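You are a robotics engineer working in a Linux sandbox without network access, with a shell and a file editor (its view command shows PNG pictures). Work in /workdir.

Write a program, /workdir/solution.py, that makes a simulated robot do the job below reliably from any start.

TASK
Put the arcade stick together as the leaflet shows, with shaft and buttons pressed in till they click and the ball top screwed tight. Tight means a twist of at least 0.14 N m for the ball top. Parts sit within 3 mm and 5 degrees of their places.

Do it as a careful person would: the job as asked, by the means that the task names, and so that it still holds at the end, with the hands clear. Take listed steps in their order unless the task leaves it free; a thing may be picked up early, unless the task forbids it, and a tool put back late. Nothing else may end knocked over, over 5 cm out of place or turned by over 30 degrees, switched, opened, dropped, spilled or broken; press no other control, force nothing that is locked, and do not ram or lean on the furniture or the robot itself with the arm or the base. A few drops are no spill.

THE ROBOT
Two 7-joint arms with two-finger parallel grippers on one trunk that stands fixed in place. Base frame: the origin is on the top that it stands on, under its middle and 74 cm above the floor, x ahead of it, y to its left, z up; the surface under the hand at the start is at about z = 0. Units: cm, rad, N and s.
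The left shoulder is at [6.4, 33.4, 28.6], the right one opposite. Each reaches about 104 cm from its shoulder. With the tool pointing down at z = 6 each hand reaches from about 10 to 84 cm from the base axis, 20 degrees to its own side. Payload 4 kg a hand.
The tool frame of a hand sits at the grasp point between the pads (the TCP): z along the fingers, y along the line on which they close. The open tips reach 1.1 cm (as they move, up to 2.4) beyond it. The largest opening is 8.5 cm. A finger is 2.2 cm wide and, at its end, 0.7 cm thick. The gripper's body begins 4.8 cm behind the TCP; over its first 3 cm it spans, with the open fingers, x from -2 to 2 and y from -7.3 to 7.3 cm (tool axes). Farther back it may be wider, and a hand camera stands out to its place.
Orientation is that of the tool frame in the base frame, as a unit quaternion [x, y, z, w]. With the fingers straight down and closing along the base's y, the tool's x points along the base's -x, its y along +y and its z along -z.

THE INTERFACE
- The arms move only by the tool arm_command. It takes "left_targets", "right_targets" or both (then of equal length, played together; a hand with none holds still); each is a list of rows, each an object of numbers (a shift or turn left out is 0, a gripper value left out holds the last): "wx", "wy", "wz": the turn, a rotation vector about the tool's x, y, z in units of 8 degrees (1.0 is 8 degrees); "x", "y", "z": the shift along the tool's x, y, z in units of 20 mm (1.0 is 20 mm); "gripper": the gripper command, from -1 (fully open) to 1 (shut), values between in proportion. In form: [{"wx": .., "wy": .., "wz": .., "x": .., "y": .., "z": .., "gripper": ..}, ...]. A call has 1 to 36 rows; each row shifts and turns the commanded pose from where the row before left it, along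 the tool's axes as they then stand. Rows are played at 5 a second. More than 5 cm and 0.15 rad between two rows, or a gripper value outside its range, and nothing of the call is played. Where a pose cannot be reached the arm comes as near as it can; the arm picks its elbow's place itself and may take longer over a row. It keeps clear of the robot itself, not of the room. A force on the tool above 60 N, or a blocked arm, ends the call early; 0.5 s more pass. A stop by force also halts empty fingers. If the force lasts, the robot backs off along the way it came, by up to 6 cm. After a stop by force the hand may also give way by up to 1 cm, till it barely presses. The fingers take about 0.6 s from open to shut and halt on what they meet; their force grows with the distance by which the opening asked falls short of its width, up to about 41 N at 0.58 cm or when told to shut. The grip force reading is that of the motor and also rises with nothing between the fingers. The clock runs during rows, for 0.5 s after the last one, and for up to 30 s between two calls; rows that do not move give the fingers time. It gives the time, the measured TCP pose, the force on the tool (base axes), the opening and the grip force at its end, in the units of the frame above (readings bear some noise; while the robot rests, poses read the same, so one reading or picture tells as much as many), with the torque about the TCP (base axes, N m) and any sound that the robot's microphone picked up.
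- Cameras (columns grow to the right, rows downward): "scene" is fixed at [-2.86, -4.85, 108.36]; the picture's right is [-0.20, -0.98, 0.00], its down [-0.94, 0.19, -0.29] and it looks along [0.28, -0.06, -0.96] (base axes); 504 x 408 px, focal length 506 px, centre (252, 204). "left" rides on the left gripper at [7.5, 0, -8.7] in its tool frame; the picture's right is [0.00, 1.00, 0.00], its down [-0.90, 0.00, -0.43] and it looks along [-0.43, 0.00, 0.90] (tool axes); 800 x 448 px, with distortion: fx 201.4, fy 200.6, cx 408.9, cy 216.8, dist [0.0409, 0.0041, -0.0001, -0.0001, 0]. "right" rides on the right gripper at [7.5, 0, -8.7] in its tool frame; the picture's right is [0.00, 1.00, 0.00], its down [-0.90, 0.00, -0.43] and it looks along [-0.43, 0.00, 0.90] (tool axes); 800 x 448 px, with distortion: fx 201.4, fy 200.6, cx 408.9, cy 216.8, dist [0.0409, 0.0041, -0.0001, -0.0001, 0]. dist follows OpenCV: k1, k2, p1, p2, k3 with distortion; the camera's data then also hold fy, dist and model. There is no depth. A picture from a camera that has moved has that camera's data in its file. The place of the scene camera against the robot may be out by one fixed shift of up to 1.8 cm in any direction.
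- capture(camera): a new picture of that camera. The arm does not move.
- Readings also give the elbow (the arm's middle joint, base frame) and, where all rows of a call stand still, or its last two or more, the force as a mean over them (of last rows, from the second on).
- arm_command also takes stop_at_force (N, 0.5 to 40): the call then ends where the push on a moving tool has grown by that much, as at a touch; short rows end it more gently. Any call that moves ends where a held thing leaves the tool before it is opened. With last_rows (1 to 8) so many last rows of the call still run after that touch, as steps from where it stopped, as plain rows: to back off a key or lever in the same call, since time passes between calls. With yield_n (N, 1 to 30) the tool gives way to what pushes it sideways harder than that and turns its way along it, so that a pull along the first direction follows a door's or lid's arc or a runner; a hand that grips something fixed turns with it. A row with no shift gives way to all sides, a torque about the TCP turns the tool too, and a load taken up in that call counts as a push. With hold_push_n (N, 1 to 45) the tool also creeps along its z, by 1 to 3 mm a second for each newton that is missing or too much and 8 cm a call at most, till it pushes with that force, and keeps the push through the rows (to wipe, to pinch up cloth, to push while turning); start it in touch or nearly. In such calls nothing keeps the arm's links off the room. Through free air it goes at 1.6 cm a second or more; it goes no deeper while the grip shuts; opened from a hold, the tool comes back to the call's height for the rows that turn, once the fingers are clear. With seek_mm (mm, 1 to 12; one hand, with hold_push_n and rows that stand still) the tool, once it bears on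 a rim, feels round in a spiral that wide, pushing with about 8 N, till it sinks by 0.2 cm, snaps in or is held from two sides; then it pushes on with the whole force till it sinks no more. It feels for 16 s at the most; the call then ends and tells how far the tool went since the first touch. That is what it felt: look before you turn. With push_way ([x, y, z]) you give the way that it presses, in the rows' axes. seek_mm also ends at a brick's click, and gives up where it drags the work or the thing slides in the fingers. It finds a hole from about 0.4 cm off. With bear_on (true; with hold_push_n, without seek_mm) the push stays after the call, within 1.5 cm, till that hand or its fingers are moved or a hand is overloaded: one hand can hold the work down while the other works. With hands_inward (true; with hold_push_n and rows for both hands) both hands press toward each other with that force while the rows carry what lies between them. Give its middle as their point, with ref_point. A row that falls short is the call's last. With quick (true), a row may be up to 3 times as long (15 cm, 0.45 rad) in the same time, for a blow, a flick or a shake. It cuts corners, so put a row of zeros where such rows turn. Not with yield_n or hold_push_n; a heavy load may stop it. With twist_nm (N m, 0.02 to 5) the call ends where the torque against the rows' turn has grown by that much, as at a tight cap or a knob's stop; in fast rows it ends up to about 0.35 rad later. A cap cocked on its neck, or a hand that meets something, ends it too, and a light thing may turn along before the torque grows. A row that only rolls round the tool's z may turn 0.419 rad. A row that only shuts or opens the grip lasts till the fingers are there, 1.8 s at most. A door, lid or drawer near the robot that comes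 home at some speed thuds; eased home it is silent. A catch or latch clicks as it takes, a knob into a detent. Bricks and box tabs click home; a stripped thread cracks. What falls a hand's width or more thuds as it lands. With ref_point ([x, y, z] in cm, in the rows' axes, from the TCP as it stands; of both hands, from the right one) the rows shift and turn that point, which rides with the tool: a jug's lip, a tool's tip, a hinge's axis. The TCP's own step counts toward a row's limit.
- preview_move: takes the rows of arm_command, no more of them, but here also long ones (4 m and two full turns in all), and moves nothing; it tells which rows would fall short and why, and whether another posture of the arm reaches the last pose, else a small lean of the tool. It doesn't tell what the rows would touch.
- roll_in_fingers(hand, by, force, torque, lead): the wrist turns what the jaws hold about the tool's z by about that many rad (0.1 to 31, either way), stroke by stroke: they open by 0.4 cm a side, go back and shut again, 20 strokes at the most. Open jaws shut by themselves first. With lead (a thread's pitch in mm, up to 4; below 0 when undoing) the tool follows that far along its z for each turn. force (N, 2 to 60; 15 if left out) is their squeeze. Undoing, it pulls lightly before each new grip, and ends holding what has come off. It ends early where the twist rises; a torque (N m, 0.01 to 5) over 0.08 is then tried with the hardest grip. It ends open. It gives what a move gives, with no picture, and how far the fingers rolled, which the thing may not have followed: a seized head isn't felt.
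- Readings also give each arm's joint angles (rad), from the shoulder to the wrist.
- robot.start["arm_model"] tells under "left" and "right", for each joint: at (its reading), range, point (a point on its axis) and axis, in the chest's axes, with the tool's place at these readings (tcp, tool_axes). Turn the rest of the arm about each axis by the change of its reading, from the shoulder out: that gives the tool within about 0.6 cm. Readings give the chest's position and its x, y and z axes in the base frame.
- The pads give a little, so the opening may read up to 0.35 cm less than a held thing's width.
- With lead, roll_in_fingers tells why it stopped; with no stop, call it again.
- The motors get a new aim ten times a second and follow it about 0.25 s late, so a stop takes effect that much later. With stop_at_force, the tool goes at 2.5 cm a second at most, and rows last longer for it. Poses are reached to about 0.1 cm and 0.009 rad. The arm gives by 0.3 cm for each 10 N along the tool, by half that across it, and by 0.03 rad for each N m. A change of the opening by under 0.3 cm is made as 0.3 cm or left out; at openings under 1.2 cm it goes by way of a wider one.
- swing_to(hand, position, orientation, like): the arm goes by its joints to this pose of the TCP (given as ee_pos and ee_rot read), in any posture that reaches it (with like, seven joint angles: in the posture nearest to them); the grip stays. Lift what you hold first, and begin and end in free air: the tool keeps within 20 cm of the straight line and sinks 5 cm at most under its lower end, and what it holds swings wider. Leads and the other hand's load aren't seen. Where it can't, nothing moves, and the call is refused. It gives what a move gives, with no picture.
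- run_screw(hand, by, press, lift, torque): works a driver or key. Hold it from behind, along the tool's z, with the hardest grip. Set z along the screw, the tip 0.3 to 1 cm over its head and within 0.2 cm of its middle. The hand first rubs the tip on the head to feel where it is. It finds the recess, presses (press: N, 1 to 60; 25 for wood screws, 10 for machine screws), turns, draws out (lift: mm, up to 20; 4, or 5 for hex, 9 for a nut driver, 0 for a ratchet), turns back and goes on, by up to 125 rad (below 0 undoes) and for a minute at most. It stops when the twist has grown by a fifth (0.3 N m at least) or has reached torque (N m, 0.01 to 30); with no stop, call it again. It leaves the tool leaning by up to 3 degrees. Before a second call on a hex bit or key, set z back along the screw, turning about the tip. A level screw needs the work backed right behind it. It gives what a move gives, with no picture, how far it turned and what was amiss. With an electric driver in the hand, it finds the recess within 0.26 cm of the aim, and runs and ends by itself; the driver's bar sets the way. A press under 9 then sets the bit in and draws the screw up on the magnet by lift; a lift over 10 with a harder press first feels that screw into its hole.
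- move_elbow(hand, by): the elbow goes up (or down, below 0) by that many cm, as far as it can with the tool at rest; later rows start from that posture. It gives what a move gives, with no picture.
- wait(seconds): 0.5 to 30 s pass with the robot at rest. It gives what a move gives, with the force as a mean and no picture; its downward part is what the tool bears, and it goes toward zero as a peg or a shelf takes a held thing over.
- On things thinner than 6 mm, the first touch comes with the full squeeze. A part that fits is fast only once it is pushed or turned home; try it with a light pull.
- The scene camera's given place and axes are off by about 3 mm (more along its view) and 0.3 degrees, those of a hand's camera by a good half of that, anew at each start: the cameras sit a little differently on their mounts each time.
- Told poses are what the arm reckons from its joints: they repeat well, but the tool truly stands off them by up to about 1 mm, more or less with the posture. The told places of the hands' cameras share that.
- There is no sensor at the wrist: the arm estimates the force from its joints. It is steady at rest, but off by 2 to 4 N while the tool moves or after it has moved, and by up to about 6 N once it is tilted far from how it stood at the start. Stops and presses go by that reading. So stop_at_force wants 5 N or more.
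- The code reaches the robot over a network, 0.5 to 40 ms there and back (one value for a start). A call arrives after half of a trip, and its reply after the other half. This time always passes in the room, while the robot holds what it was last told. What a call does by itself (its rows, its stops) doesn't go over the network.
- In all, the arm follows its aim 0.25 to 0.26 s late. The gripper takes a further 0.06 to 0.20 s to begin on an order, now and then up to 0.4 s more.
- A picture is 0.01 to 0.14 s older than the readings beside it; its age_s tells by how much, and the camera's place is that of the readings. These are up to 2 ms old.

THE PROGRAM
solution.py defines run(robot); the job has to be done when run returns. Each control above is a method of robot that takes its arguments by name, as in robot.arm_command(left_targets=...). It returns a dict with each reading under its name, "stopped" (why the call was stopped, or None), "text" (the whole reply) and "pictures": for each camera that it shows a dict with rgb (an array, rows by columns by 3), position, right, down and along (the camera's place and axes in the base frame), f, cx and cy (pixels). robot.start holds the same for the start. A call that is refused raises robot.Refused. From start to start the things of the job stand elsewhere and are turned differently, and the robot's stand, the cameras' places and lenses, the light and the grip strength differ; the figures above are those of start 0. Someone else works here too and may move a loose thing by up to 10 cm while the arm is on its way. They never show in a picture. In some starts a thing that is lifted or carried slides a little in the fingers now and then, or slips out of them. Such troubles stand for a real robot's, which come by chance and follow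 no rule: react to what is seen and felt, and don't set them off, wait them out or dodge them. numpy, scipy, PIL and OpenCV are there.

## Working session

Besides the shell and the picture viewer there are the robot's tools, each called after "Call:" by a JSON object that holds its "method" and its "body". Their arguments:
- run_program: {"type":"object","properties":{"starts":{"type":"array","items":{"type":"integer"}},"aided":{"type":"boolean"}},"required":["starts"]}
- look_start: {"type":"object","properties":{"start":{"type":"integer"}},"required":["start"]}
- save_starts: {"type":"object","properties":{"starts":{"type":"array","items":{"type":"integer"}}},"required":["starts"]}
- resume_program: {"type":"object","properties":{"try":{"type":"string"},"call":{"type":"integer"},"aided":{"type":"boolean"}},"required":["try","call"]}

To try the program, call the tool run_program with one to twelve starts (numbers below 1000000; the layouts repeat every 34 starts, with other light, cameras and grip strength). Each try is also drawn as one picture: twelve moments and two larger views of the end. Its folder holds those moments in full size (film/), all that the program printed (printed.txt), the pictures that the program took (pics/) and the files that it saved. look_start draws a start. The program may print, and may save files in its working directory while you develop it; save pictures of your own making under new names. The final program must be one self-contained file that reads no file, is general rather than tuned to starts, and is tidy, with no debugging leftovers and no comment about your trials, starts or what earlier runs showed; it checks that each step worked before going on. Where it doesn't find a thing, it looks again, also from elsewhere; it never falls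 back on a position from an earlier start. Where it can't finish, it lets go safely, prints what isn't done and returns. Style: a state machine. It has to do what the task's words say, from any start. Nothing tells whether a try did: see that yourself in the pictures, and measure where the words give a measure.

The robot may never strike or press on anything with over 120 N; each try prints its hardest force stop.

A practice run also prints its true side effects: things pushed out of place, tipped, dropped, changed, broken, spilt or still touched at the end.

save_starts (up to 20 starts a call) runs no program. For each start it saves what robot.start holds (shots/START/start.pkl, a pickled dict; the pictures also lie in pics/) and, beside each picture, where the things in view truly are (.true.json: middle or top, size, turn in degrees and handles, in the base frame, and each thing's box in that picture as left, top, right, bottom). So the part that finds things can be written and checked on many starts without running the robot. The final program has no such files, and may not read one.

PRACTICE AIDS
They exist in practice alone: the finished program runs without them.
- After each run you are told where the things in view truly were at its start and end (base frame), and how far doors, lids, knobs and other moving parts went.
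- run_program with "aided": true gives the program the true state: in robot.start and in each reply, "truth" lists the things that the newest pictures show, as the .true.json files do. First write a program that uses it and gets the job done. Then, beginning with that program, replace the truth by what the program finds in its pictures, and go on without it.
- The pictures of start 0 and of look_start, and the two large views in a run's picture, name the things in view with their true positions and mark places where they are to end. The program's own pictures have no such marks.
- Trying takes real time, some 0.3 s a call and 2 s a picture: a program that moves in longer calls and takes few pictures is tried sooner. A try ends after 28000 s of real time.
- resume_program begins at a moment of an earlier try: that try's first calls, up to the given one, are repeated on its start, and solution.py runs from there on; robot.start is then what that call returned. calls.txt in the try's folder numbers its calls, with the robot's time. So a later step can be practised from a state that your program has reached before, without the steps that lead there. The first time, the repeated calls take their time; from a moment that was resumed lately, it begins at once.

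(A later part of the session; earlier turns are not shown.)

View /workdir/m.png

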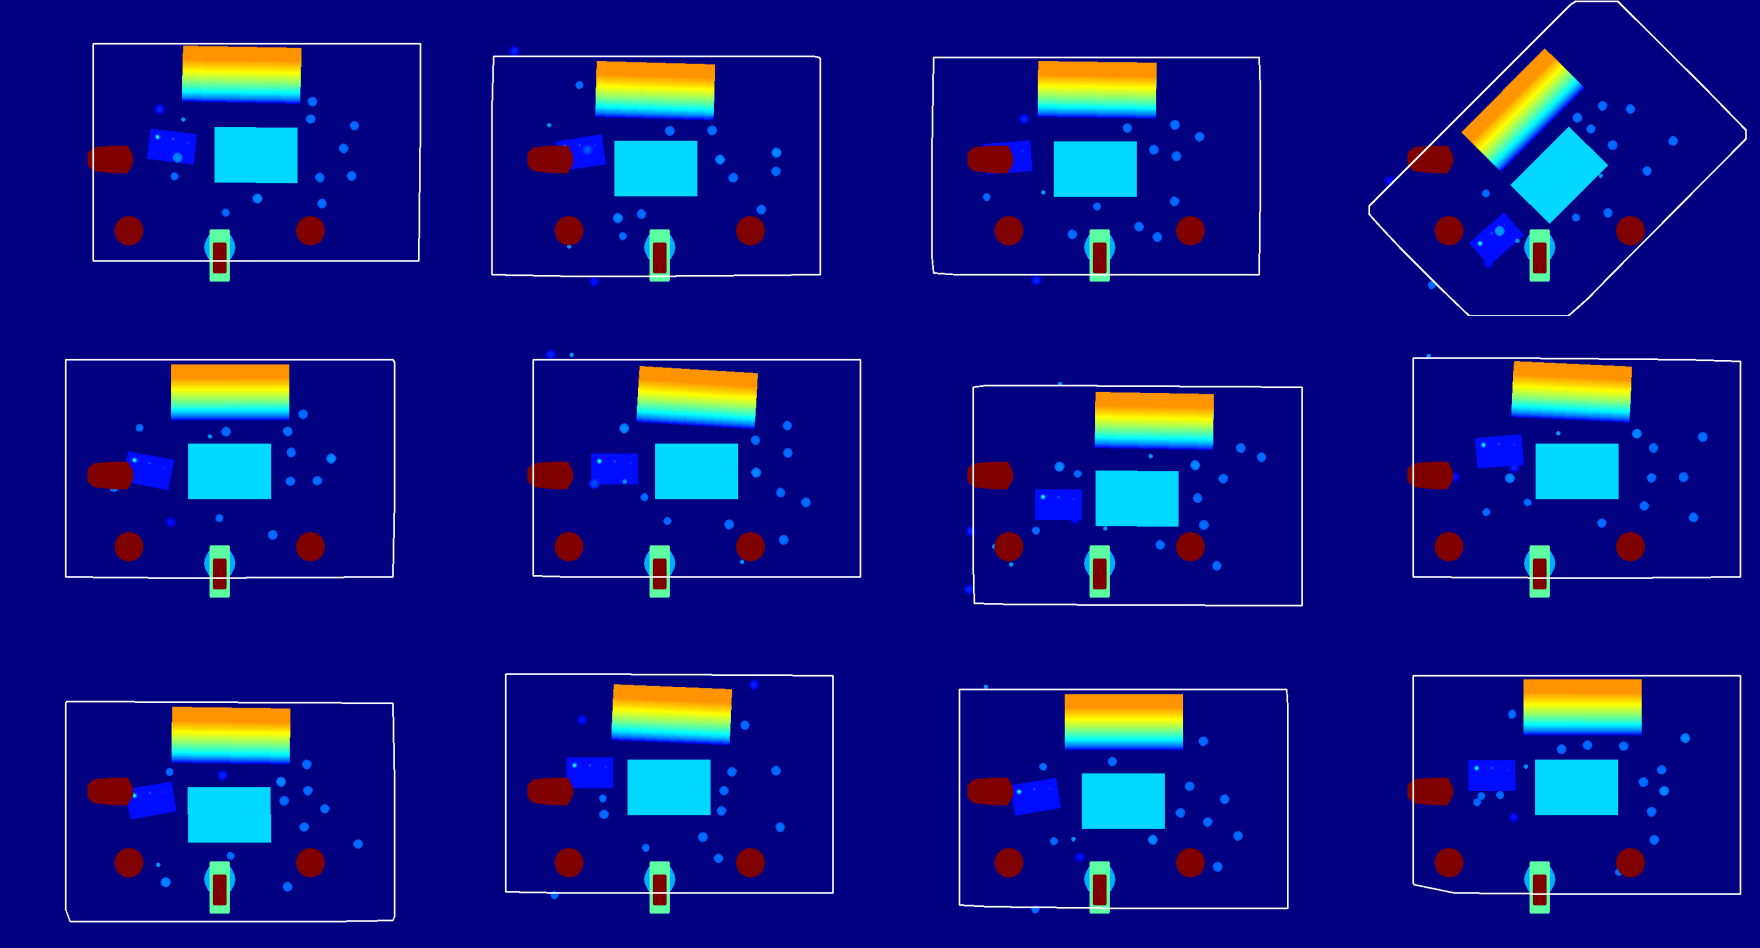

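```bash
cd /workdir; ls; wc -l src/*.py; cat build.py
```

```text
build.py
dev
lay.png
m.png
m0.png
m1.png
m2.png
pics
runs
shots
solution.py
src
start0
truth.py
   84 src/10_head.py
  121 src/20_job.py
   95 src/30_view.py
  176 src/40_fixed.py
  227 src/50_parts.py
  166 src/60_scene.py
  869 total
import glob,sys
def source(): return ''.join(open(f).read() for f in sorted(glob.glob('/workdir/src/*.py'))).rstrip()+'\n'
if __name__=='__main__':
    s=source(); open('/workdir/dev/prog.py','w').write(s)
    if len(sys.argv)>1:
        extra=''.join('\n\n'+open(f'/workdir/dev/{n}.py').read() for n in sys.argv[1:] if n!='final')
        open('/workdir/solution.py','w').write(s+extra)
```

```bash
cd /workdir; cat src/10_head.py src/20_job.py src/30_view.py
```

```text
"""Puts the arcade stick together as its leaflet shows.

The file runs from what is known to what is done: the job and its parts, the
hand cameras, finding things in pictures, planning grips and paths, driving an
arm, and last the state machine. Units are cm, rad and N, in the base frame.
"""
from collections import namedtuple
from dataclasses import dataclass

import cv2
import numpy as np
from scipy.optimize import least_squares
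from scipy.spatial.transform import Rotation

# ------------------------------------------------------------------ geometry

UP = np.array([0.0, 0.0, 1.0])
Pose = namedtuple("Pose", "p R")


def unit(v):
    return v / np.maximum(np.linalg.norm(v, axis=-1, keepdims=True), 1e-9)


def wrap(angle):
    return (angle + np.pi) % (2 * np.pi) - np.pi


def angle_between(a, b):
    return float(np.arccos(np.clip(np.dot(a, b), -1, 1)))


def turn(vector):
    return Rotation.from_rotvec(vector).as_matrix()


def tool_axes(yaw, pitch=0.0):
    """Fingers down and closing level; a positive pitch raises the camera."""
    c, s, cp, sp = np.cos(yaw), np.sin(yaw), np.cos(pitch), np.sin(pitch)
    return np.array([[-c * cp, -s, -c * sp], [-s * cp, c, -s * sp], [sp, 0, -cp]])


def yaw_pitch(R):
    return np.arctan2(-R[0, 1], R[1, 1]), np.arctan2(R[2, 0], -R[2, 2])


def raised(pose, height):
    return Pose(pose.p + height * UP, pose.R)


def grid(*axes):
    """All combinations of the given coordinates, one point to a row."""
    return np.stack(np.meshgrid(*axes, indexing="ij"), -1).reshape(-1, len(axes)).astype(float)


def span(low, high, step):
    return np.linspace(low, high, int(np.ceil(abs(high - low) / step - 1e-9)) + 1)


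def block(xs, ys, zs, step=1.5):
    """Points that fill a box."""
    return grid(span(*xs, step), span(*ys, step), span(*zs, step))


def circle(radius, count):
    a = np.arange(count) * 2 * np.pi / count
    return radius * np.c_[np.cos(a), np.sin(a), np.zeros(count)]


class Frame(namedtuple("Frame", "x y yaw")):
    """Where a flat-standing thing is: its own x runs right, its y to the back."""

    @property
    def R(self):
        c, s = np.cos(self.yaw), np.sin(self.yaw)
        return np.array([[c, -s, 0], [s, c, 0], [0, 0, 1]])

    def world(self, points):
        return np.asarray(points, float) @ self.R.T + (self.x, self.y, 0)

    def local(self, points):
        return (np.asarray(points, float) - (self.x, self.y, 0)) @ self.R


# ----------------------------------------------------- the job and its parts


@dataclass(frozen=True, eq=False, repr=False)
class Shape:
    """A round part, measured from the middle of its foot along its axis."""
    name: str
    profile: tuple      # outline from foot to top, as (radius, height)
    bore: float         # radius of the hole right through it
    grip: float         # height at which the pads take it
    width: float        # its width there
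    bite: float         # how far the tips reach past that height
    floor: float        # the tips stay above this height of the part
    slant: float        # most degrees between fingers and axis while fitting

    @property
    def height(self):
        return self.profile[-1][1]

    @property
    def radius(self):
        return max(r for r, _ in self.profile)


LARGE = Shape("large button", ((1.25, 0), (1.44, .3), (1.44, 2.05), (1.68, 2.05), (1.52, 2.35),
                               (1.2, 2.35), (1.2, 2.7), (0.9, 2.8)),
              0, 2.2, 3.4, 0.6, 0, 16)
SMALL = Shape("small button", ((0.95, 0), (1.14, .3), (1.14, 2.05), (1.38, 2.05), (1.22, 2.35),
                               (0.92, 2.35), (0.92, 2.7), (0.65, 2.8)),
              0, 2.2, 2.8, 0.6, 0, 16)
SHAFT = Shape("shaft", ((.33, 0), (.45, .2), (.45, 6.2), (.3, 6.2), (.3, 6.9)),
              0, 5.3, 0.9, 1.1, 0, 36)
SLEEVE = Shape("sleeve", ((.7, 0), (.7, 3.8)), 0.5, 3.0, 1.4, 0.9, 0, 16)
COLLAR = Shape("dust collar", ((1.88, 0), (1.88, .15), (1.1, .3), (1.1, 1.1)),
               0.8, 0.9, 2.1, 0.45, 0.3, 1)
BALL = Shape("ball top", tuple((1.75 * np.sin(a), 1.65 - 1.75 * np.cos(a))
                               for a in np.linspace(0.34, np.pi, 12)),
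             0, 1.65, 3.5, 0.8, 0, 1)
SHAPES_OF_COLOUR = {"red": (LARGE, BALL), "yellow": (LARGE,), "green": (LARGE,), "blue": (LARGE,),
                    "white": (SMALL, SHAFT), "black": (SMALL, SLEEVE, COLLAR, SHAFT)}

PANEL = 5.8                 # height of the case's panel
LEVER = (-9.2, -1.2)        # the shaft's socket on the panel

# The leaflet's steps in their order: what goes where, and how high its foot ends.
Step = namedtuple("Step", "shape colour place foot")
STEPS = (
    Step(SMALL, "white", (6.8, 6.8), 3.8), Step(SMALL, "black", (10.8, 6.8), 3.8),
    Step(LARGE, "red", (-1.2, -0.8), 3.8), Step(LARGE, "yellow", (2.9, 0.6), 3.8),
    Step(LARGE, "green", (7.0, 0.6), 3.8), Step(LARGE, "blue", (11.1, -0.1), 3.8),
    Step(LARGE, "green", (-1.2, -5.0), 3.8), Step(LARGE, "blue", (2.9, -3.6), 3.8),
    Step(LARGE, "red", (7.0, -3.6), 3.8), Step(LARGE, "yellow", (11.1, -4.3), 3.8),
    Step(SHAFT, None, LEVER, 3.65), Step(SLEEVE, "black", LEVER, PANEL),
    Step(COLLAR, "black", LEVER, PANEL), Step(BALL, "red", LEVER, 9.7))
HOLES = {step: 1.5 if step.shape is LARGE else 1.2 for step in STEPS if step.place != LEVER}

# The leaflet leans back on its stand. Its drawings, as (darkness, corners on the sheet).
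LEAFLET_LEAN = np.radians(30)
LEAFLET_TOP = 26.5
LEAFLET_INK = (
    (1.0, ((4.9, 1.6), (15.1, 1.6), (15.1, 8.4), (4.9, 8.4))),
    (1.0, ((-15.4, 4.2), (-7.2, 1.7), (-5, 6.7), (-13.3, 9.2))),
    (1.0, ((-19.4, 21.3), (-12.6, 19.3), (-11, 23.3), (-17.7, 25.2))),
    (0.5, ((0.8, 21.3), (7.4, 19.3), (9.1, 23.3), (2.5, 25.2))),
    (0.5, ((10.8, 21.3), (17.4, 19.3), (19.1, 23.3), (12.5, 25.2))),
    (0.4, ((-10, 19), (-3, 19), (-2.2, 22), (-10, 24.2))),
    (0.4, ((-17.5, 10), (-10, 10), (-10, 14), (-15.5, 15.4))),
    (0.4, ((-8.4, 10), (0, 10), (0, 14.5), (-5.6, 16))),
    (0.4, ((1.3, 10), (10, 10), (10, 15), (4.4, 16.6))),
    (0.4, ((12, 10), (20, 10), (20, 13.5), (14.3, 15))))

# The wooden board that holds the shaft, with its holder and pegs as (x, y, radius, top).
BOARD = (8.4, 5.45, 1.0)
HOLDER = (-5.6, 2.75, 0.95, 2.6)
PEGS = ((0.0, 2.75, 0.4, 2.1), (5.6, 2.0, 0.3, 1.7))


@dataclass(eq=False)
class Part:
    """A loose part. Until it has been seen from close by, its shape is a guess."""
    shape: Shape
    colour: str
    foot: np.ndarray
    axis: np.ndarray
    score: float = 0.0
    sure: bool = False

    @property
    def middle(self):
        return self.foot + self.axis * self.shape.height / 2


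def tip_reach(gap):
    """How far the fingertips reach past the TCP at an opening."""
    return 1.1 + 5.7 * (np.sqrt(1 - (gap / 11.4 - 0.105) ** 2) - 0.766)


def finger_blocks(gap):
    """The pads, and the links behind them, as convex sets of points in the tool frame."""
    tip, half = tip_reach(gap), gap / 2
    pad = np.r_[block((-1.1, 1.1), (half, half + 0.8), (tip - 1, tip), 1.1),
                block((-1.1, 1.1), (half, half + 1.2), (tip - 3.8, tip - 2.4), 1.3)]
    link = np.r_[block((-1.4, 1.4), (half, half + 3), (tip - 5.3, tip - 4.3)),
                 block((-2, 2), (1.2, max(6.4, half + 3.1)), (-7.8, -5.4))]
    return [pad, pad * (1, -1, 1)], [link, link * (1, -1, 1)]


PALM = np.r_[block((-2, 2), (-3, 3), (-7, -5.4)), block((-3.8, 3.8), (-3.8, 3.8), (-10.5, -7), 1.9)]
HAND_BODY = np.r_[PALM, block((-5.6, 6.5), (-2, 2), (-12.2, -8.3), 2),
                  block((6.5, 10), (-1.5, 1.5), (-12, -8), 1.8),
                  block((3.5, 8.3), (-4.5, 4.5), (-17, -14), 2.3),
                  np.concatenate([circle(4.2, 12) + z * UP for z in span(-31, -9, 2.5)])]

# The robot's own fixtures on the table.
ARM_BASES = ((6.0, 33.0), (6.0, -33.0))
ARM_BASE_RADIUS = 4.8
MAST_FOOT = np.r_[circle(5.3, 16), circle(5.3, 16) + 4.6 * UP]
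MAST_BRACKET = block((-12, 6), (-3.1, 3.1), (0, 11.2), 3)
MAST_POLE = block((-9, 1.2), (-2.1, 2.1), (11, 45), 2)


# ------------------------------------------------------------------ pictures


class View:
    """One picture of a hand camera, and where that camera was."""

    def __init__(self, picture, tool, gap, mount, blinds=()):
        self.image = cv2.GaussianBlur(np.asarray(picture["rgb"], np.float32), (0, 0), 0.7)
        self.level = cv2.GaussianBlur(self.image.mean(2), (0, 0), 4) + 25
        self.focal = np.array([picture["f"], picture.get("fy", picture["f"])])
        self.centre = np.array([picture["cx"], picture["cy"]])
        self.dist = np.array(picture.get("dist", np.zeros(5)), float)
        self.told = Pose(np.array(picture["position"], float),
                         np.array([picture[k] for k in ("right", "down", "along")], float).T)
        self.tool = tool
        self.remount(mount)
        pads, links = finger_blocks(gap)
        hand = [points @ tool.R.T + tool.p for points in pads + links + [PALM]]
        self.clear = ~self.mask(hand + list(blinds), 2)
        self.clear[[0, 1, -2, -1]] = self.clear[:, [0, 1, -2, -1]] = False

    def remount(self, mount):
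        """Correct the told place of the camera by a small shift and turn."""
        self.eye = self.told.p + self.told.R @ mount[:3]
        self.axes = self.told.R @ turn(mount[3:])

    def project(self, points):
        q = (points - self.eye) @ self.axes
        xy = q[..., :2] / np.maximum(q[..., 2:], 1e-3)
        r2 = np.minimum((xy * xy).sum(-1, keepdims=True), 9)
        return xy * (1 + r2 * (self.dist[0] + r2 * self.dist[1])) * self.focal + self.centre

    def ray(self, pixel):
        bent = xy = (np.asarray(pixel, float) - self.centre) / self.focal
        for _ in range(12):
            r2 = (xy * xy).sum(-1, keepdims=True)
            xy = bent / (1 + r2 * (self.dist[0] + r2 * self.dist[1]))
        return unit(xy @ self.axes[:, :2].T + self.axes[:, 2])

    def on_level(self, pixel, z):
        ray = self.ray(pixel)
        return self.eye + ray * (z - self.eye[2]) / np.minimum(ray[..., 2:], -1e-3)

    def scale(self, points):
        """Pixels to the cm at these points."""
        return self.focal[0] / np.maximum((points - self.eye) @ self.axes[:, 2], 1e-3)

    @staticmethod
    def sample(layer, pixels):
        """Values of a picture at pixels given as rows x columns x 2; 0 outside it."""
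        where = np.clip(pixels, -1e4, 1e4).astype(np.float32)
        return cv2.remap(layer, where[..., 0], where[..., 1], cv2.INTER_LINEAR)

    def shows(self, pixels, clear=None):
        clear = self.clear if clear is None else clear
        i = np.clip(np.rint(pixels), 0, np.array(clear.shape[::-1]) - 1).astype(int)
        return clear[i[..., 1], i[..., 0]]

    def mask(self, solids, grow):
        """The pixels that convex solids cover."""
        covered = np.zeros(self.image.shape[:2], np.uint8)
        for points in solids:
            q = (points - self.eye) @ self.axes
            ahead = points[q[:, 2] > 0.2 * np.linalg.norm(q, axis=1)]
            if len(ahead) > 2:
                cv2.fillConvexPoly(covered, cv2.convexHull(self.project(ahead).astype(np.int32)), 1)
        return cv2.dilate(covered, np.ones((2 * grow + 1, 2 * grow + 1), np.uint8)) > 0

    def normals(self, points, tangents):
        """Pixels of points on an edge, and the edge's normals in the picture."""
        pixels = self.project(points)
        along = unit(self.project(points + 0.01 * tangents) - pixels)
        return pixels, along[..., ::-1] * (1, -1)

    def edges(self, pixels, normals, reach, brightening=False):
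        """Seek the nearest clear edge along each normal: its offset, and whether there is one."""
        t = np.arange(-reach - 1.5, reach + 1.6, 0.5)
        where = pixels[:, None] + t[:, None] * normals[:, None]
        values = self.sample(self.image, where)
        if brightening:
            dark = values.min(2)
            slope = dark[:, 2:] - dark[:, :-2]
        else:
            slope = np.sqrt(((values[:, 2:] - values[:, :-2]) ** 2).mean(2))
        slope /= self.sample(self.level, pixels[:, None]) + 1e-3
        before, here, after = slope[:, :-2], slope[:, 1:-1], slope[:, 2:]
        t = t[2:-2]
        peak = (here >= before) & (here > after) & (here > 0.022) & self.shows(where[:, 2:-2])
        best = np.argmax(peak * np.sqrt(np.abs(here)) * np.exp(-0.5 * (t / reach) ** 2), 1)
        row = np.arange(len(pixels))
        a, b, c = before[row, best], here[row, best], after[row, best]
        offset = t[best] + 0.25 * np.clip((a - c) / np.minimum(a - 2 * b + c, -1e-6), -1, 1)
        return offset, peak[row, best] & self.shows(pixels)
```

```bash
cd /workdir; cat src/40_fixed.py src/50_parts.py
```

```text
# -------------------------------------------- finding case, leaflet and board

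PLAN_ORIGIN = np.array([-25.0, -80.0])      # corner of the top-down maps
PLAN_SIZE = np.array([115.0, 160.0])


def plan_points(per_cm, z):
    """Base-frame points of a top-down map whose columns run along x and rows along y."""
    xs, ys = (PLAN_ORIGIN[k] + np.arange(PLAN_SIZE[k] * per_cm) / per_cm for k in (0, 1))
    return np.dstack(np.meshgrid(xs, ys) + (np.full((len(ys), len(xs)), z),))


def best_match(plan, pattern, radius, per_cm, yaws):
    """Where a pattern, given as a function of its own x and y, fits a top-down map best."""
    steps = np.arange(-radius * per_cm, radius * per_cm + 1) / per_cm
    x, y = np.meshgrid(steps, steps)
    best = (-np.inf, None)
    for yaw in yaws:
        c, s = np.cos(yaw), np.sin(yaw)
        fit = cv2.filter2D(plan, -1, pattern(c * x + s * y, c * y - s * x).astype(np.float32),
                           borderType=cv2.BORDER_CONSTANT)
        _, top, _, at = cv2.minMaxLoc(fit)
        if top > best[0]:
            best = (top, Frame(*(PLAN_ORIGIN + np.array(at) / per_cm), yaw))
    return best


def contrast(inner, outer):
    return inner / inner.sum() - outer / outer.sum()


def panel_pattern(x, y):
    marks = (np.abs(y - 5.6) < 0.5) & (np.abs(x + 5.5) < 8.3)
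    for step, radius in HOLES.items():
        marks |= np.hypot(x - step.place[0], y - step.place[1]) < radius
    return contrast((np.abs(x) < 14.2) & (np.abs(y) < 9.2) & ~marks, marks)


def panel_edges(fitted):
    """Points on the panel's sharp edges; each has the bright side to the right of its tangent."""
    rings = [(step.place, radius) for step, radius in HOLES.items() if step not in fitted]
    if not any(step.shape is COLLAR for step in fitted):
        rings.append((LEVER, 1.2))
    spokes = circle(1, 24)
    points = [np.array([*place, PANEL]) + radius * spokes for place, radius in rings]
    bright = [spokes] * len(rings)
    along, across, stripe = span(-14, 14, 0.7), span(-9, 9, 0.7), span(-13.4, 2.2, 0.7)
    for xs, ys, side in ((along, [9.62], (0, -1)), (along, [-9.62], (0, 1)),
                         ([14.62], across, (-1, 0)), ([-14.62], across, (1, 0)),
                         (stripe, [6.0], (0, 1)), (stripe, [5.2], (0, -1))):
        points.append(grid(xs, ys, [PANEL]))
        bright.append(np.tile((*side, 0), (len(points[-1]), 1)))
    return np.concatenate(points), np.cross(np.concatenate(bright), UP)


def fit_case(views, case, fitted, reaches, mount=None, blinds=()):
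    """Lay the panel's edges onto the pictures. With a mount, refine that camera's mount too.

    Gives the case, the mount and the share of the edges in view that were met.
    """
    points, tangents = panel_edges(fitted)
    clears = [view.clear & ~view.mask(blinds, 2) for view in views]
    x = np.r_[case, [] if mount is None else mount]
    spread = np.r_[0.2, 0.2, 0.2, 0.004, 0.004, 0.004]

    def errors(x):
        out = []
        for view, (chosen, pixels, normals) in zip(views, seen):
            if mount is not None:
                view.remount(x[3:])
            out.append(((view.project(Frame(*x[:3]).world(points[chosen])) - pixels) * normals).sum(1))
        return np.concatenate(out)

    def cost(x):
        prior = (x[:3] - case) / (1, 1, 0.1)
        return np.r_[errors(x) / 0.4, prior, [] if mount is None else x[3:] / spread]

    for reach in reaches:
        seen, expected, frame = [], 0, Frame(*x[:3])
        for view, clear in zip(views, clears):
            world = frame.world(points)
            pixels, normals = view.normals(world, tangents @ frame.R.T)
            steep = unit(view.eye - world)[:, 2] > 0.35
            inside = np.flatnonzero(view.shows(pixels, clear) & steep)
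            if len(inside):
                pixels, normals = pixels[inside], normals[inside]
                offset, found = view.edges(pixels, normals, reach, brightening=True)
                seen.append((inside[found], (pixels + offset[:, None] * normals)[found], normals[found]))
            else:
                seen.append((inside, pixels[:0], normals[:0]))
            expected += len(inside)
        if sum(len(s[0]) for s in seen) < 25:
            return case, mount, 0.0
        x = least_squares(cost, x, loss="cauchy", x_scale="jac", max_nfev=12).x
    met = np.count_nonzero(np.abs(errors(x)) < 1.0) / expected
    return Frame(*x[:3]), None if mount is None else x[3:], met


def find_case(views, fitted):
    """Seek the panel's pattern of holes in each picture till its edges bear a find out."""
    points = plan_points(2, PANEL)
    finds = []
    for view in views:
        pixels = view.project(points)
        shown = view.shows(pixels).astype(np.float32)
        plan = np.log(view.sample(view.image, pixels).min(2) + 25)
        around = cv2.blur(plan * shown, (25, 25)) / (cv2.blur(shown, (25, 25)) + 1e-3)
        plan = np.clip(plan - around, -0.5, 0.25) * shown
        finds.append((*best_match(plan, panel_pattern, 18, 2, np.radians(np.arange(0, 360, 5))), view))
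        if finds[-1][0] > 0.42:
            break
    for _, case, view in sorted(finds, key=lambda find: -find[0]):
        case, _, met = fit_case([view], case, fitted, (4, 3, 2))
        if met > 0.6:
            return case
    return None


def leaflet_face(u, w):
    return np.c_[u, w * np.sin(LEAFLET_LEAN), w * np.cos(LEAFLET_LEAN)]


def find_leaflet(views, case):
    """Seek the leaflet's drawings behind the case. Its frame is at the foot of its face."""
    spots = grid(span(-20, 20, 1.6), span(1, 26, 1.4))
    ink = np.zeros(len(spots))
    for darkness, corners in LEAFLET_INK:
        shape = np.array(corners, np.float32)
        ink[[cv2.pointPolygonTest(shape, tuple(s), False) > 0 for s in spots]] = darkness
    face = leaflet_face(*spots.T)
    layers = [np.log(cv2.GaussianBlur(view.image[..., 0], (0, 0), 2) + 25) for view in views]

    def agreement(frames):
        world = np.array([frame.world(face) for frame in frames])
        both = inks = greys = count = 0
        for view, layer in zip(views, layers):
            pixels = view.project(world)
            shown = view.shows(pixels)
            n = shown.sum(1, keepdims=True) + 1e-6
            a, b = shown * ink, shown * -view.sample(layer, pixels)
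            a, b = (shown * (v - v.sum(1, keepdims=True) / n) for v in (a, b))
            both, inks, greys = both + (a * b).sum(1), inks + (a * a).sum(1), greys + (b * b).sum(1)
            count = count + n[:, 0]
        return both / np.sqrt(inks * greys + 1e-6) * np.minimum(count / 300, 1)

    frames = [Frame(*case.world((u, v, 0))[:2], case.yaw + a)
              for u, v, a in grid(span(-20, 20, 2), span(10, 30, 1.7), span(-0.3, 0.3, 0.15))]
    for step in (1.0, 0.5, 0.25, 0.1):
        best = frames[np.argmax(agreement(frames))]
        frames = [Frame(*(best + step * d * (1, 1, 0.06))) for d in grid(*[range(-2, 3)] * 3)]
    return best if agreement([best])[0] > 0.6 else None


def board_pattern(x, y):
    inside = (np.abs(x) < BOARD[0]) & (np.abs(y) < BOARD[1])
    return contrast(inside, (np.abs(x) < BOARD[0] + 2) & (np.abs(y) < BOARD[1] + 2) & ~inside)


def find_board(views, clears):
    """Seek the board, a patch redder than the table. Which way round it lies is left open."""
    points = plan_points(3, BOARD[2])
    total, count = np.zeros(points.shape[:2], np.float32), np.zeros(points.shape[:2], np.float32)
    for view, clear in zip(views, clears):
        pixels = view.project(points)
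        tint = np.log(view.sample(view.image, pixels) + 8) @ (1, -0.5, -0.5)
        shown = view.shows(pixels, clear) & (unit(view.eye - points)[..., 2] > 0.6)
        if shown.any():
            tint -= np.median(tint[shown])
            total += shown * np.clip(tint, 0, 0.2) * (tint < 0.7)
            count += shown
    plan = total / np.maximum(count, 1)
    _, board = best_match(plan, board_pattern, 13, 3, np.radians(np.arange(0, 180, 10)))
    score, board = best_match(plan, board_pattern, 13, 3, board.yaw + np.radians(np.arange(-6, 7, 1.5)))
    return board if score > 0.1 else None


# ------------------------------------------------------------- finding parts

Spot = namedtuple("Spot", "colour middle area weight")


def tints(rgb):
    """Red over green, green over blue, and brightness, all as logarithms."""
    return np.log(rgb + 8.0) @ np.array([[1, 0, 1 / 3], [-1, 1, 1 / 3], [0, -1, 1 / 3]], np.float32)


def colour_masks(rg, gb, light):
    """Which colour the tints stand for, when taken against the ground a part stands on."""
    masks = {"red": (rg > 0.45) & (gb < 0.5), "green": (rg < -0.35) & (gb > 0.05),
             "blue": (rg < -0.2) & (gb < -0.42), "yellow": (gb > 0.45) & (np.abs(rg) < 0.22) & (light > -1)}
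    plain = (np.abs(rg) < 0.33) & (gb > -0.42) & (gb < 0.35)
    masks["black"] = plain & (light < -0.5)
    masks["white"] = plain & (light > 0.07) & (gb < -0.07)
    return masks


def find_spots(view, clear, ground, level=0.0):
    """Patches of a part's colour and size that lie on the ground, whose tint is given."""
    width = int(9 * view.focal[0] / (view.eye[2] - level)) | 1
    tint = tints(view.image)
    like_ground = ((np.abs(tint[..., 0] - ground[0] - 0.06) < 0.17) & (np.abs(tint[..., 1] - ground[1] - 0.08) < 0.24)
                   & (tint[..., 2] > ground[2] - 1.0) & clear)
    grey = np.where(like_ground, tint[..., 2], ground[2])
    around = cv2.medianBlur(np.uint8(grey * 44), min(width, 99)) / 44 + 0.01
    spots = []
    for colour, mask in colour_masks(tint[..., 0] - ground[0], tint[..., 1] - ground[1], tint[..., 2] - around).items():
        mask = cv2.morphologyEx(np.uint8(mask & clear), cv2.MORPH_OPEN, np.ones((2, 2), np.uint8))
        mask = cv2.morphologyEx(mask, cv2.MORPH_CLOSE, np.ones((3, 3), np.uint8))
        for contour in cv2.findContours(mask, cv2.RETR_EXTERNAL, cv2.CHAIN_APPROX_NONE)[0]:
            if len(contour) < 10:
                continue
            rim = view.on_level(cv2.convexHull(contour)[:, 0], level + 1.6)
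            middle = (rim.min(0) + rim.max(0)) / 2
            steep = unit(view.eye - middle)[2]
            area = cv2.contourArea(rim[:, :2].astype(np.float32)) * steep
            length = 2 * np.linalg.norm(rim - middle, axis=1).max()
            if steep < 0.55 or not 0.9 < area < 17 or length > 8.5:
                continue
            ring = view.project(middle + circle(length / 2 + 1.0, 32))
            shown = view.shows(ring, clear)
            if shown.sum() >= 8 and view.shows(ring, like_ground).sum() > 0.7 * shown.sum():
                spots.append(Spot(colour, middle, area, steep ** 2 * shown.mean()))
    return spots


def axes_about(z, toward=(0.3, 0.5, 0.8)):
    """Right-handed axes with this z, and x as near to a direction as can be."""
    y = unit(np.cross(z, np.asarray(toward) + 1e-6))
    return np.c_[np.cross(y, z), y, z]


def outline(shape, foot, axis, eye):
    """The edges of a part that an eye sees: points, tangents, and weights (1 on the silhouette)."""
    if shape is BALL:
        centre = foot + axis * shape.grip
        share = shape.radius / np.linalg.norm(eye - centre)
        spokes = circle(1, 48) @ axes_about(unit(eye - centre)).T
        points = centre + (eye - centre) * share ** 2 + spokes * shape.radius * np.sqrt(1 - share ** 2)
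        return points, np.cross(unit(eye - centre), spokes), np.ones(48)
    axes = axes_about(axis, eye - foot)
    eye = (eye - foot) @ axes
    rings = list(shape.profile) + [(shape.bore, z) for z in (0, shape.height) if shape.bore]
    spokes = [circle(1, int(8 + 20 * r)) for r, _ in rings]
    points = [r * s + z * UP for (r, z), s in zip(rings, spokes)]
    tangents = [np.cross(UP, s) for s in spokes]
    for (r0, z0), (r1, z1) in zip(shape.profile, shape.profile[1:]):
        facing = r0 / max(eye[0], 1e-6)
        if z1 - z0 > 0.5 and facing < 1:
            for side in (-1, 1):
                heights = span(z0 + 0.15, z1 - 0.15, 0.2)
                points.append(grid([r0 * facing], [side * r0 * np.sqrt(1 - facing ** 2)], heights))
                tangents.append(np.tile(UP, (len(heights), 1)))
    sight = axes_about(unit(eye - shape.height / 2 * UP))

    def flat(p):
        q = (eye - p) @ sight
        return (q[:, :2] / q[:, 2:] * np.linalg.norm(eye) * 20 + 100).astype(np.int32).clip(0, 199)

    body = np.zeros((200, 200), np.uint8)
    for low, high in zip(points, points[1:len(shape.profile)]):
        cv2.fillConvexPoly(body, cv2.convexHull(flat(np.r_[low, high])), 1)
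    points, tangents = np.concatenate(points), np.concatenate(tangents)
    at = flat(points)
    inner = cv2.erode(body, np.ones((3, 3), np.uint8))[at[:, 1], at[:, 0]] > 0
    way = points[:, None] + np.geomspace(0.1, 4, 22)[:, None] * unit(eye - points)[:, None]
    radii, heights = np.array(shape.profile).T
    off_axis = np.hypot(way[..., 0], way[..., 1])
    hidden = ((off_axis < np.interp(way[..., 2], heights, radii, 0, 0) - 0.01) & (off_axis > shape.bore)).any(1)
    return foot + points[~hidden] @ axes.T, tangents[~hidden] @ axes.T, np.where(inner, 0.15, 1)[~hidden]


class EdgeMaps:
    """How near each pixel of a window is to a thin edge, for eight directions of edge."""

    def __init__(self, view, middle, radius):
        size = np.array(view.image.shape[1::-1])
        centre, half = view.project(middle), min(radius * 1.3 * view.scale(middle), 160)
        self.low = np.clip(centre - half, 0, size - 8).astype(int)
        high = np.clip(centre + half, self.low + 8, size).astype(int)
        window = np.s_[self.low[1]:high[1], self.low[0]:high[0]]
        image = cv2.GaussianBlur(view.image[window], (0, 0), 0.7)
        gx, gy = (cv2.Sobel(image, -1, *order) / 8 for order in ((1, 0), (0, 1)))
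        xx, xy, yy = (gx * gx).mean(2), (gx * gy).mean(2), (gy * gy).mean(2)
        heading = 0.5 * np.arctan2(2 * xy, xx - yy)
        slope = np.sqrt(xx + yy)
        pixels = np.dstack(np.meshgrid(*map(np.arange, slope.shape[::-1])))
        step = np.dstack([np.cos(heading), np.sin(heading)])
        ridge = slope >= np.maximum(view.sample(slope, pixels + step), view.sample(slope, pixels - step))
        strength = (slope / view.level[window]) ** 2
        thin = ridge * strength / (strength + 0.025 ** 2)
        self.maps = np.array([np.minimum(3.2 * cv2.GaussianBlur(
            np.float32(thin * np.cos(heading - k * np.pi / 8) ** 12), (0, 0), 1.3), 1) for k in range(8)])
        self.clear = view.clear[window]
        self.view = view

    def scores(self, shape, feet, axis):
        """How well the part's outline meets edges, for each of several places of its foot."""
        view, foot = self.view, feet.mean(0)
        points, tangents, weights = outline(shape, foot, axis, view.eye)
        pixels, normals = view.normals(points, tangents)
        heading = np.rint(np.arctan2(normals[:, 1], normals[:, 0]) * 8 / np.pi).astype(int) % 8
        half = axis * shape.height / 2
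        size = view.scale(feet + half) / view.scale(foot + half)
        at = view.project(feet + half)[:, None] + size[:, None, None] * (pixels - view.project(foot + half))
        at = np.rint(at - self.low).astype(int)
        x, y = at[..., 0].clip(0, self.clear.shape[1] - 1), at[..., 1].clip(0, self.clear.shape[0] - 1)
        shown = self.clear[y, x] & (x == at[..., 0]) & (y == at[..., 1])
        return (np.where(shown, self.maps[heading, y, x], 0.4) @ weights) / weights.sum()


def refine(views, part, axes, spread, reaches=(2.5, 1.5, 1.5)):
    """Lay a part's outline onto pictures, shifting and turning it along some axes within a spread."""
    shape, pivot = part.shape, part.foot + part.axis * part.shape.grip
    x = np.zeros(6)

    def moved(points, x):
        return (points - pivot) @ turn(axes @ x[3:]).T + pivot + axes @ x[:3]

    def errors(x):
        return np.concatenate([((view.project(moved(points, x)) - pixels) * normals).sum(1)
                               for view, (points, pixels, normals) in zip(views, seen)])

    for reach in reaches:
        foot, axis = moved(part.foot, x), turn(axes @ x[3:]) @ part.axis
        seen, weights, totals = [], [], []
        for view in views:
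            points, tangents, weight = outline(shape, foot, axis, view.eye)
            pixels, normals = view.normals(points, tangents)
            offset, found = view.edges(pixels, normals, reach)
            at_start = (points - pivot - axes @ x[:3]) @ turn(axes @ x[3:]) + pivot
            seen.append((at_start[found], (pixels + offset[:, None] * normals)[found], normals[found]))
            weights.append(weight[found])
            totals.append(max(weight @ view.shows(pixels), 0.4 * weight.sum()))
        weight = np.concatenate(weights)
        for _ in range(3):
            error = errors(x)
            slopes = np.array([errors(x + d) - error for d in np.eye(6) * 1e-3]).T / 1e-3
            trust = weight / (1 + (error / 0.6) ** 2)
            x -= np.linalg.solve(slopes.T * trust @ slopes + np.diag(spread ** -2.0),
                                 slopes.T * trust @ error + x / spread ** 2)
    met = np.split(weight * np.exp(-(errors(x) / 1.0) ** 2), np.cumsum([len(w) for w in weights])[:-1])
    shares = [m.sum() / total for m, total in zip(met, totals)]
    return Part(shape, part.colour, moved(part.foot, x), turn(axes @ x[3:]) @ part.axis,
                (np.mean(shares) + min(shares)) / 2)


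def sag(shape, axis):
    """How far a part with this axis reaches below the middle of its foot."""
    return max(r * np.hypot(axis[0], axis[1]) - z * axis[2] for r, z in shape.profile)


def resting_axes(shape):
    """The ways in which a part can lie, when it doesn't stand."""
    def tilted(degrees, count):
        return list(circle(np.sin(np.radians(degrees)), count) + np.cos(np.radians(degrees)) * UP)

    if shape is BALL:
        return []
    if shape is COLLAR:
        return tilted(25, 12) + tilted(45, 12) + tilted(145, 12) + [-UP]
    if shape is SLEEVE:
        return tilted(90, 30)[:15]
    if shape is SHAFT:
        return tilted(90, 48)
    return tilted(83, 18) + [-UP]


def search(view, near, colour, shape, axes, level, reach):
    """The best place near a point for each of these axes of a part that rests on a level."""
    maps = EdgeMaps(view, near, reach + max(shape.height / 2, shape.radius) + 1.5)
    steps = span(-reach, reach, 1.2 / view.scale(near))
    finds = []
    for axis in axes:
        lift = level + sag(shape, axis) + axis[2] * shape.height / 2
        middle = view.on_level(view.project(near), lift)
        feet = middle - axis * shape.height / 2 + grid(steps, steps, [0])
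        scores = maps.scores(shape, feet, axis)
        finds.append(Part(shape, colour, feet[np.argmax(scores)], axis, scores.max()))
    return finds


STANDING = np.array([1, 1, 1e-3, 1e-4, 1e-4, 1e-4])
LYING = np.array([1, 1, 0.7, 0.3, 0.3, 0.3])


def identify(views, near, colour, levels, reach=1.2, thorough=True):
    """What the thing of this colour near a point is, and how it rests on one of the levels."""
    view, finds = views[-1], []
    for shape in SHAPES_OF_COLOUR[colour]:
        for level in levels if shape is not SHAFT else ():
            find = search(view, near, colour, shape, [UP], level, reach)[0]
            finds.append(refine(views, find, np.eye(3), STANDING))
    best = max(finds, key=lambda find: find.score)
    if best.score > 0.8 or not thorough:
        return best
    finds = [find for shape in SHAPES_OF_COLOUR[colour]
             for find in search(view, near, colour, shape, resting_axes(shape), min(levels), reach)]
    finds = [refine(views, find, np.eye(3), LYING, (3, 2.5, 1.5, 1.5))
             for find in sorted(finds, key=lambda find: -find.score)[:5]]
    finds = [find for find in finds if find.axis[2] < 0.97 and find.score > best.score + 0.1]
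    return max(finds, key=lambda find: find.score, default=best)
```

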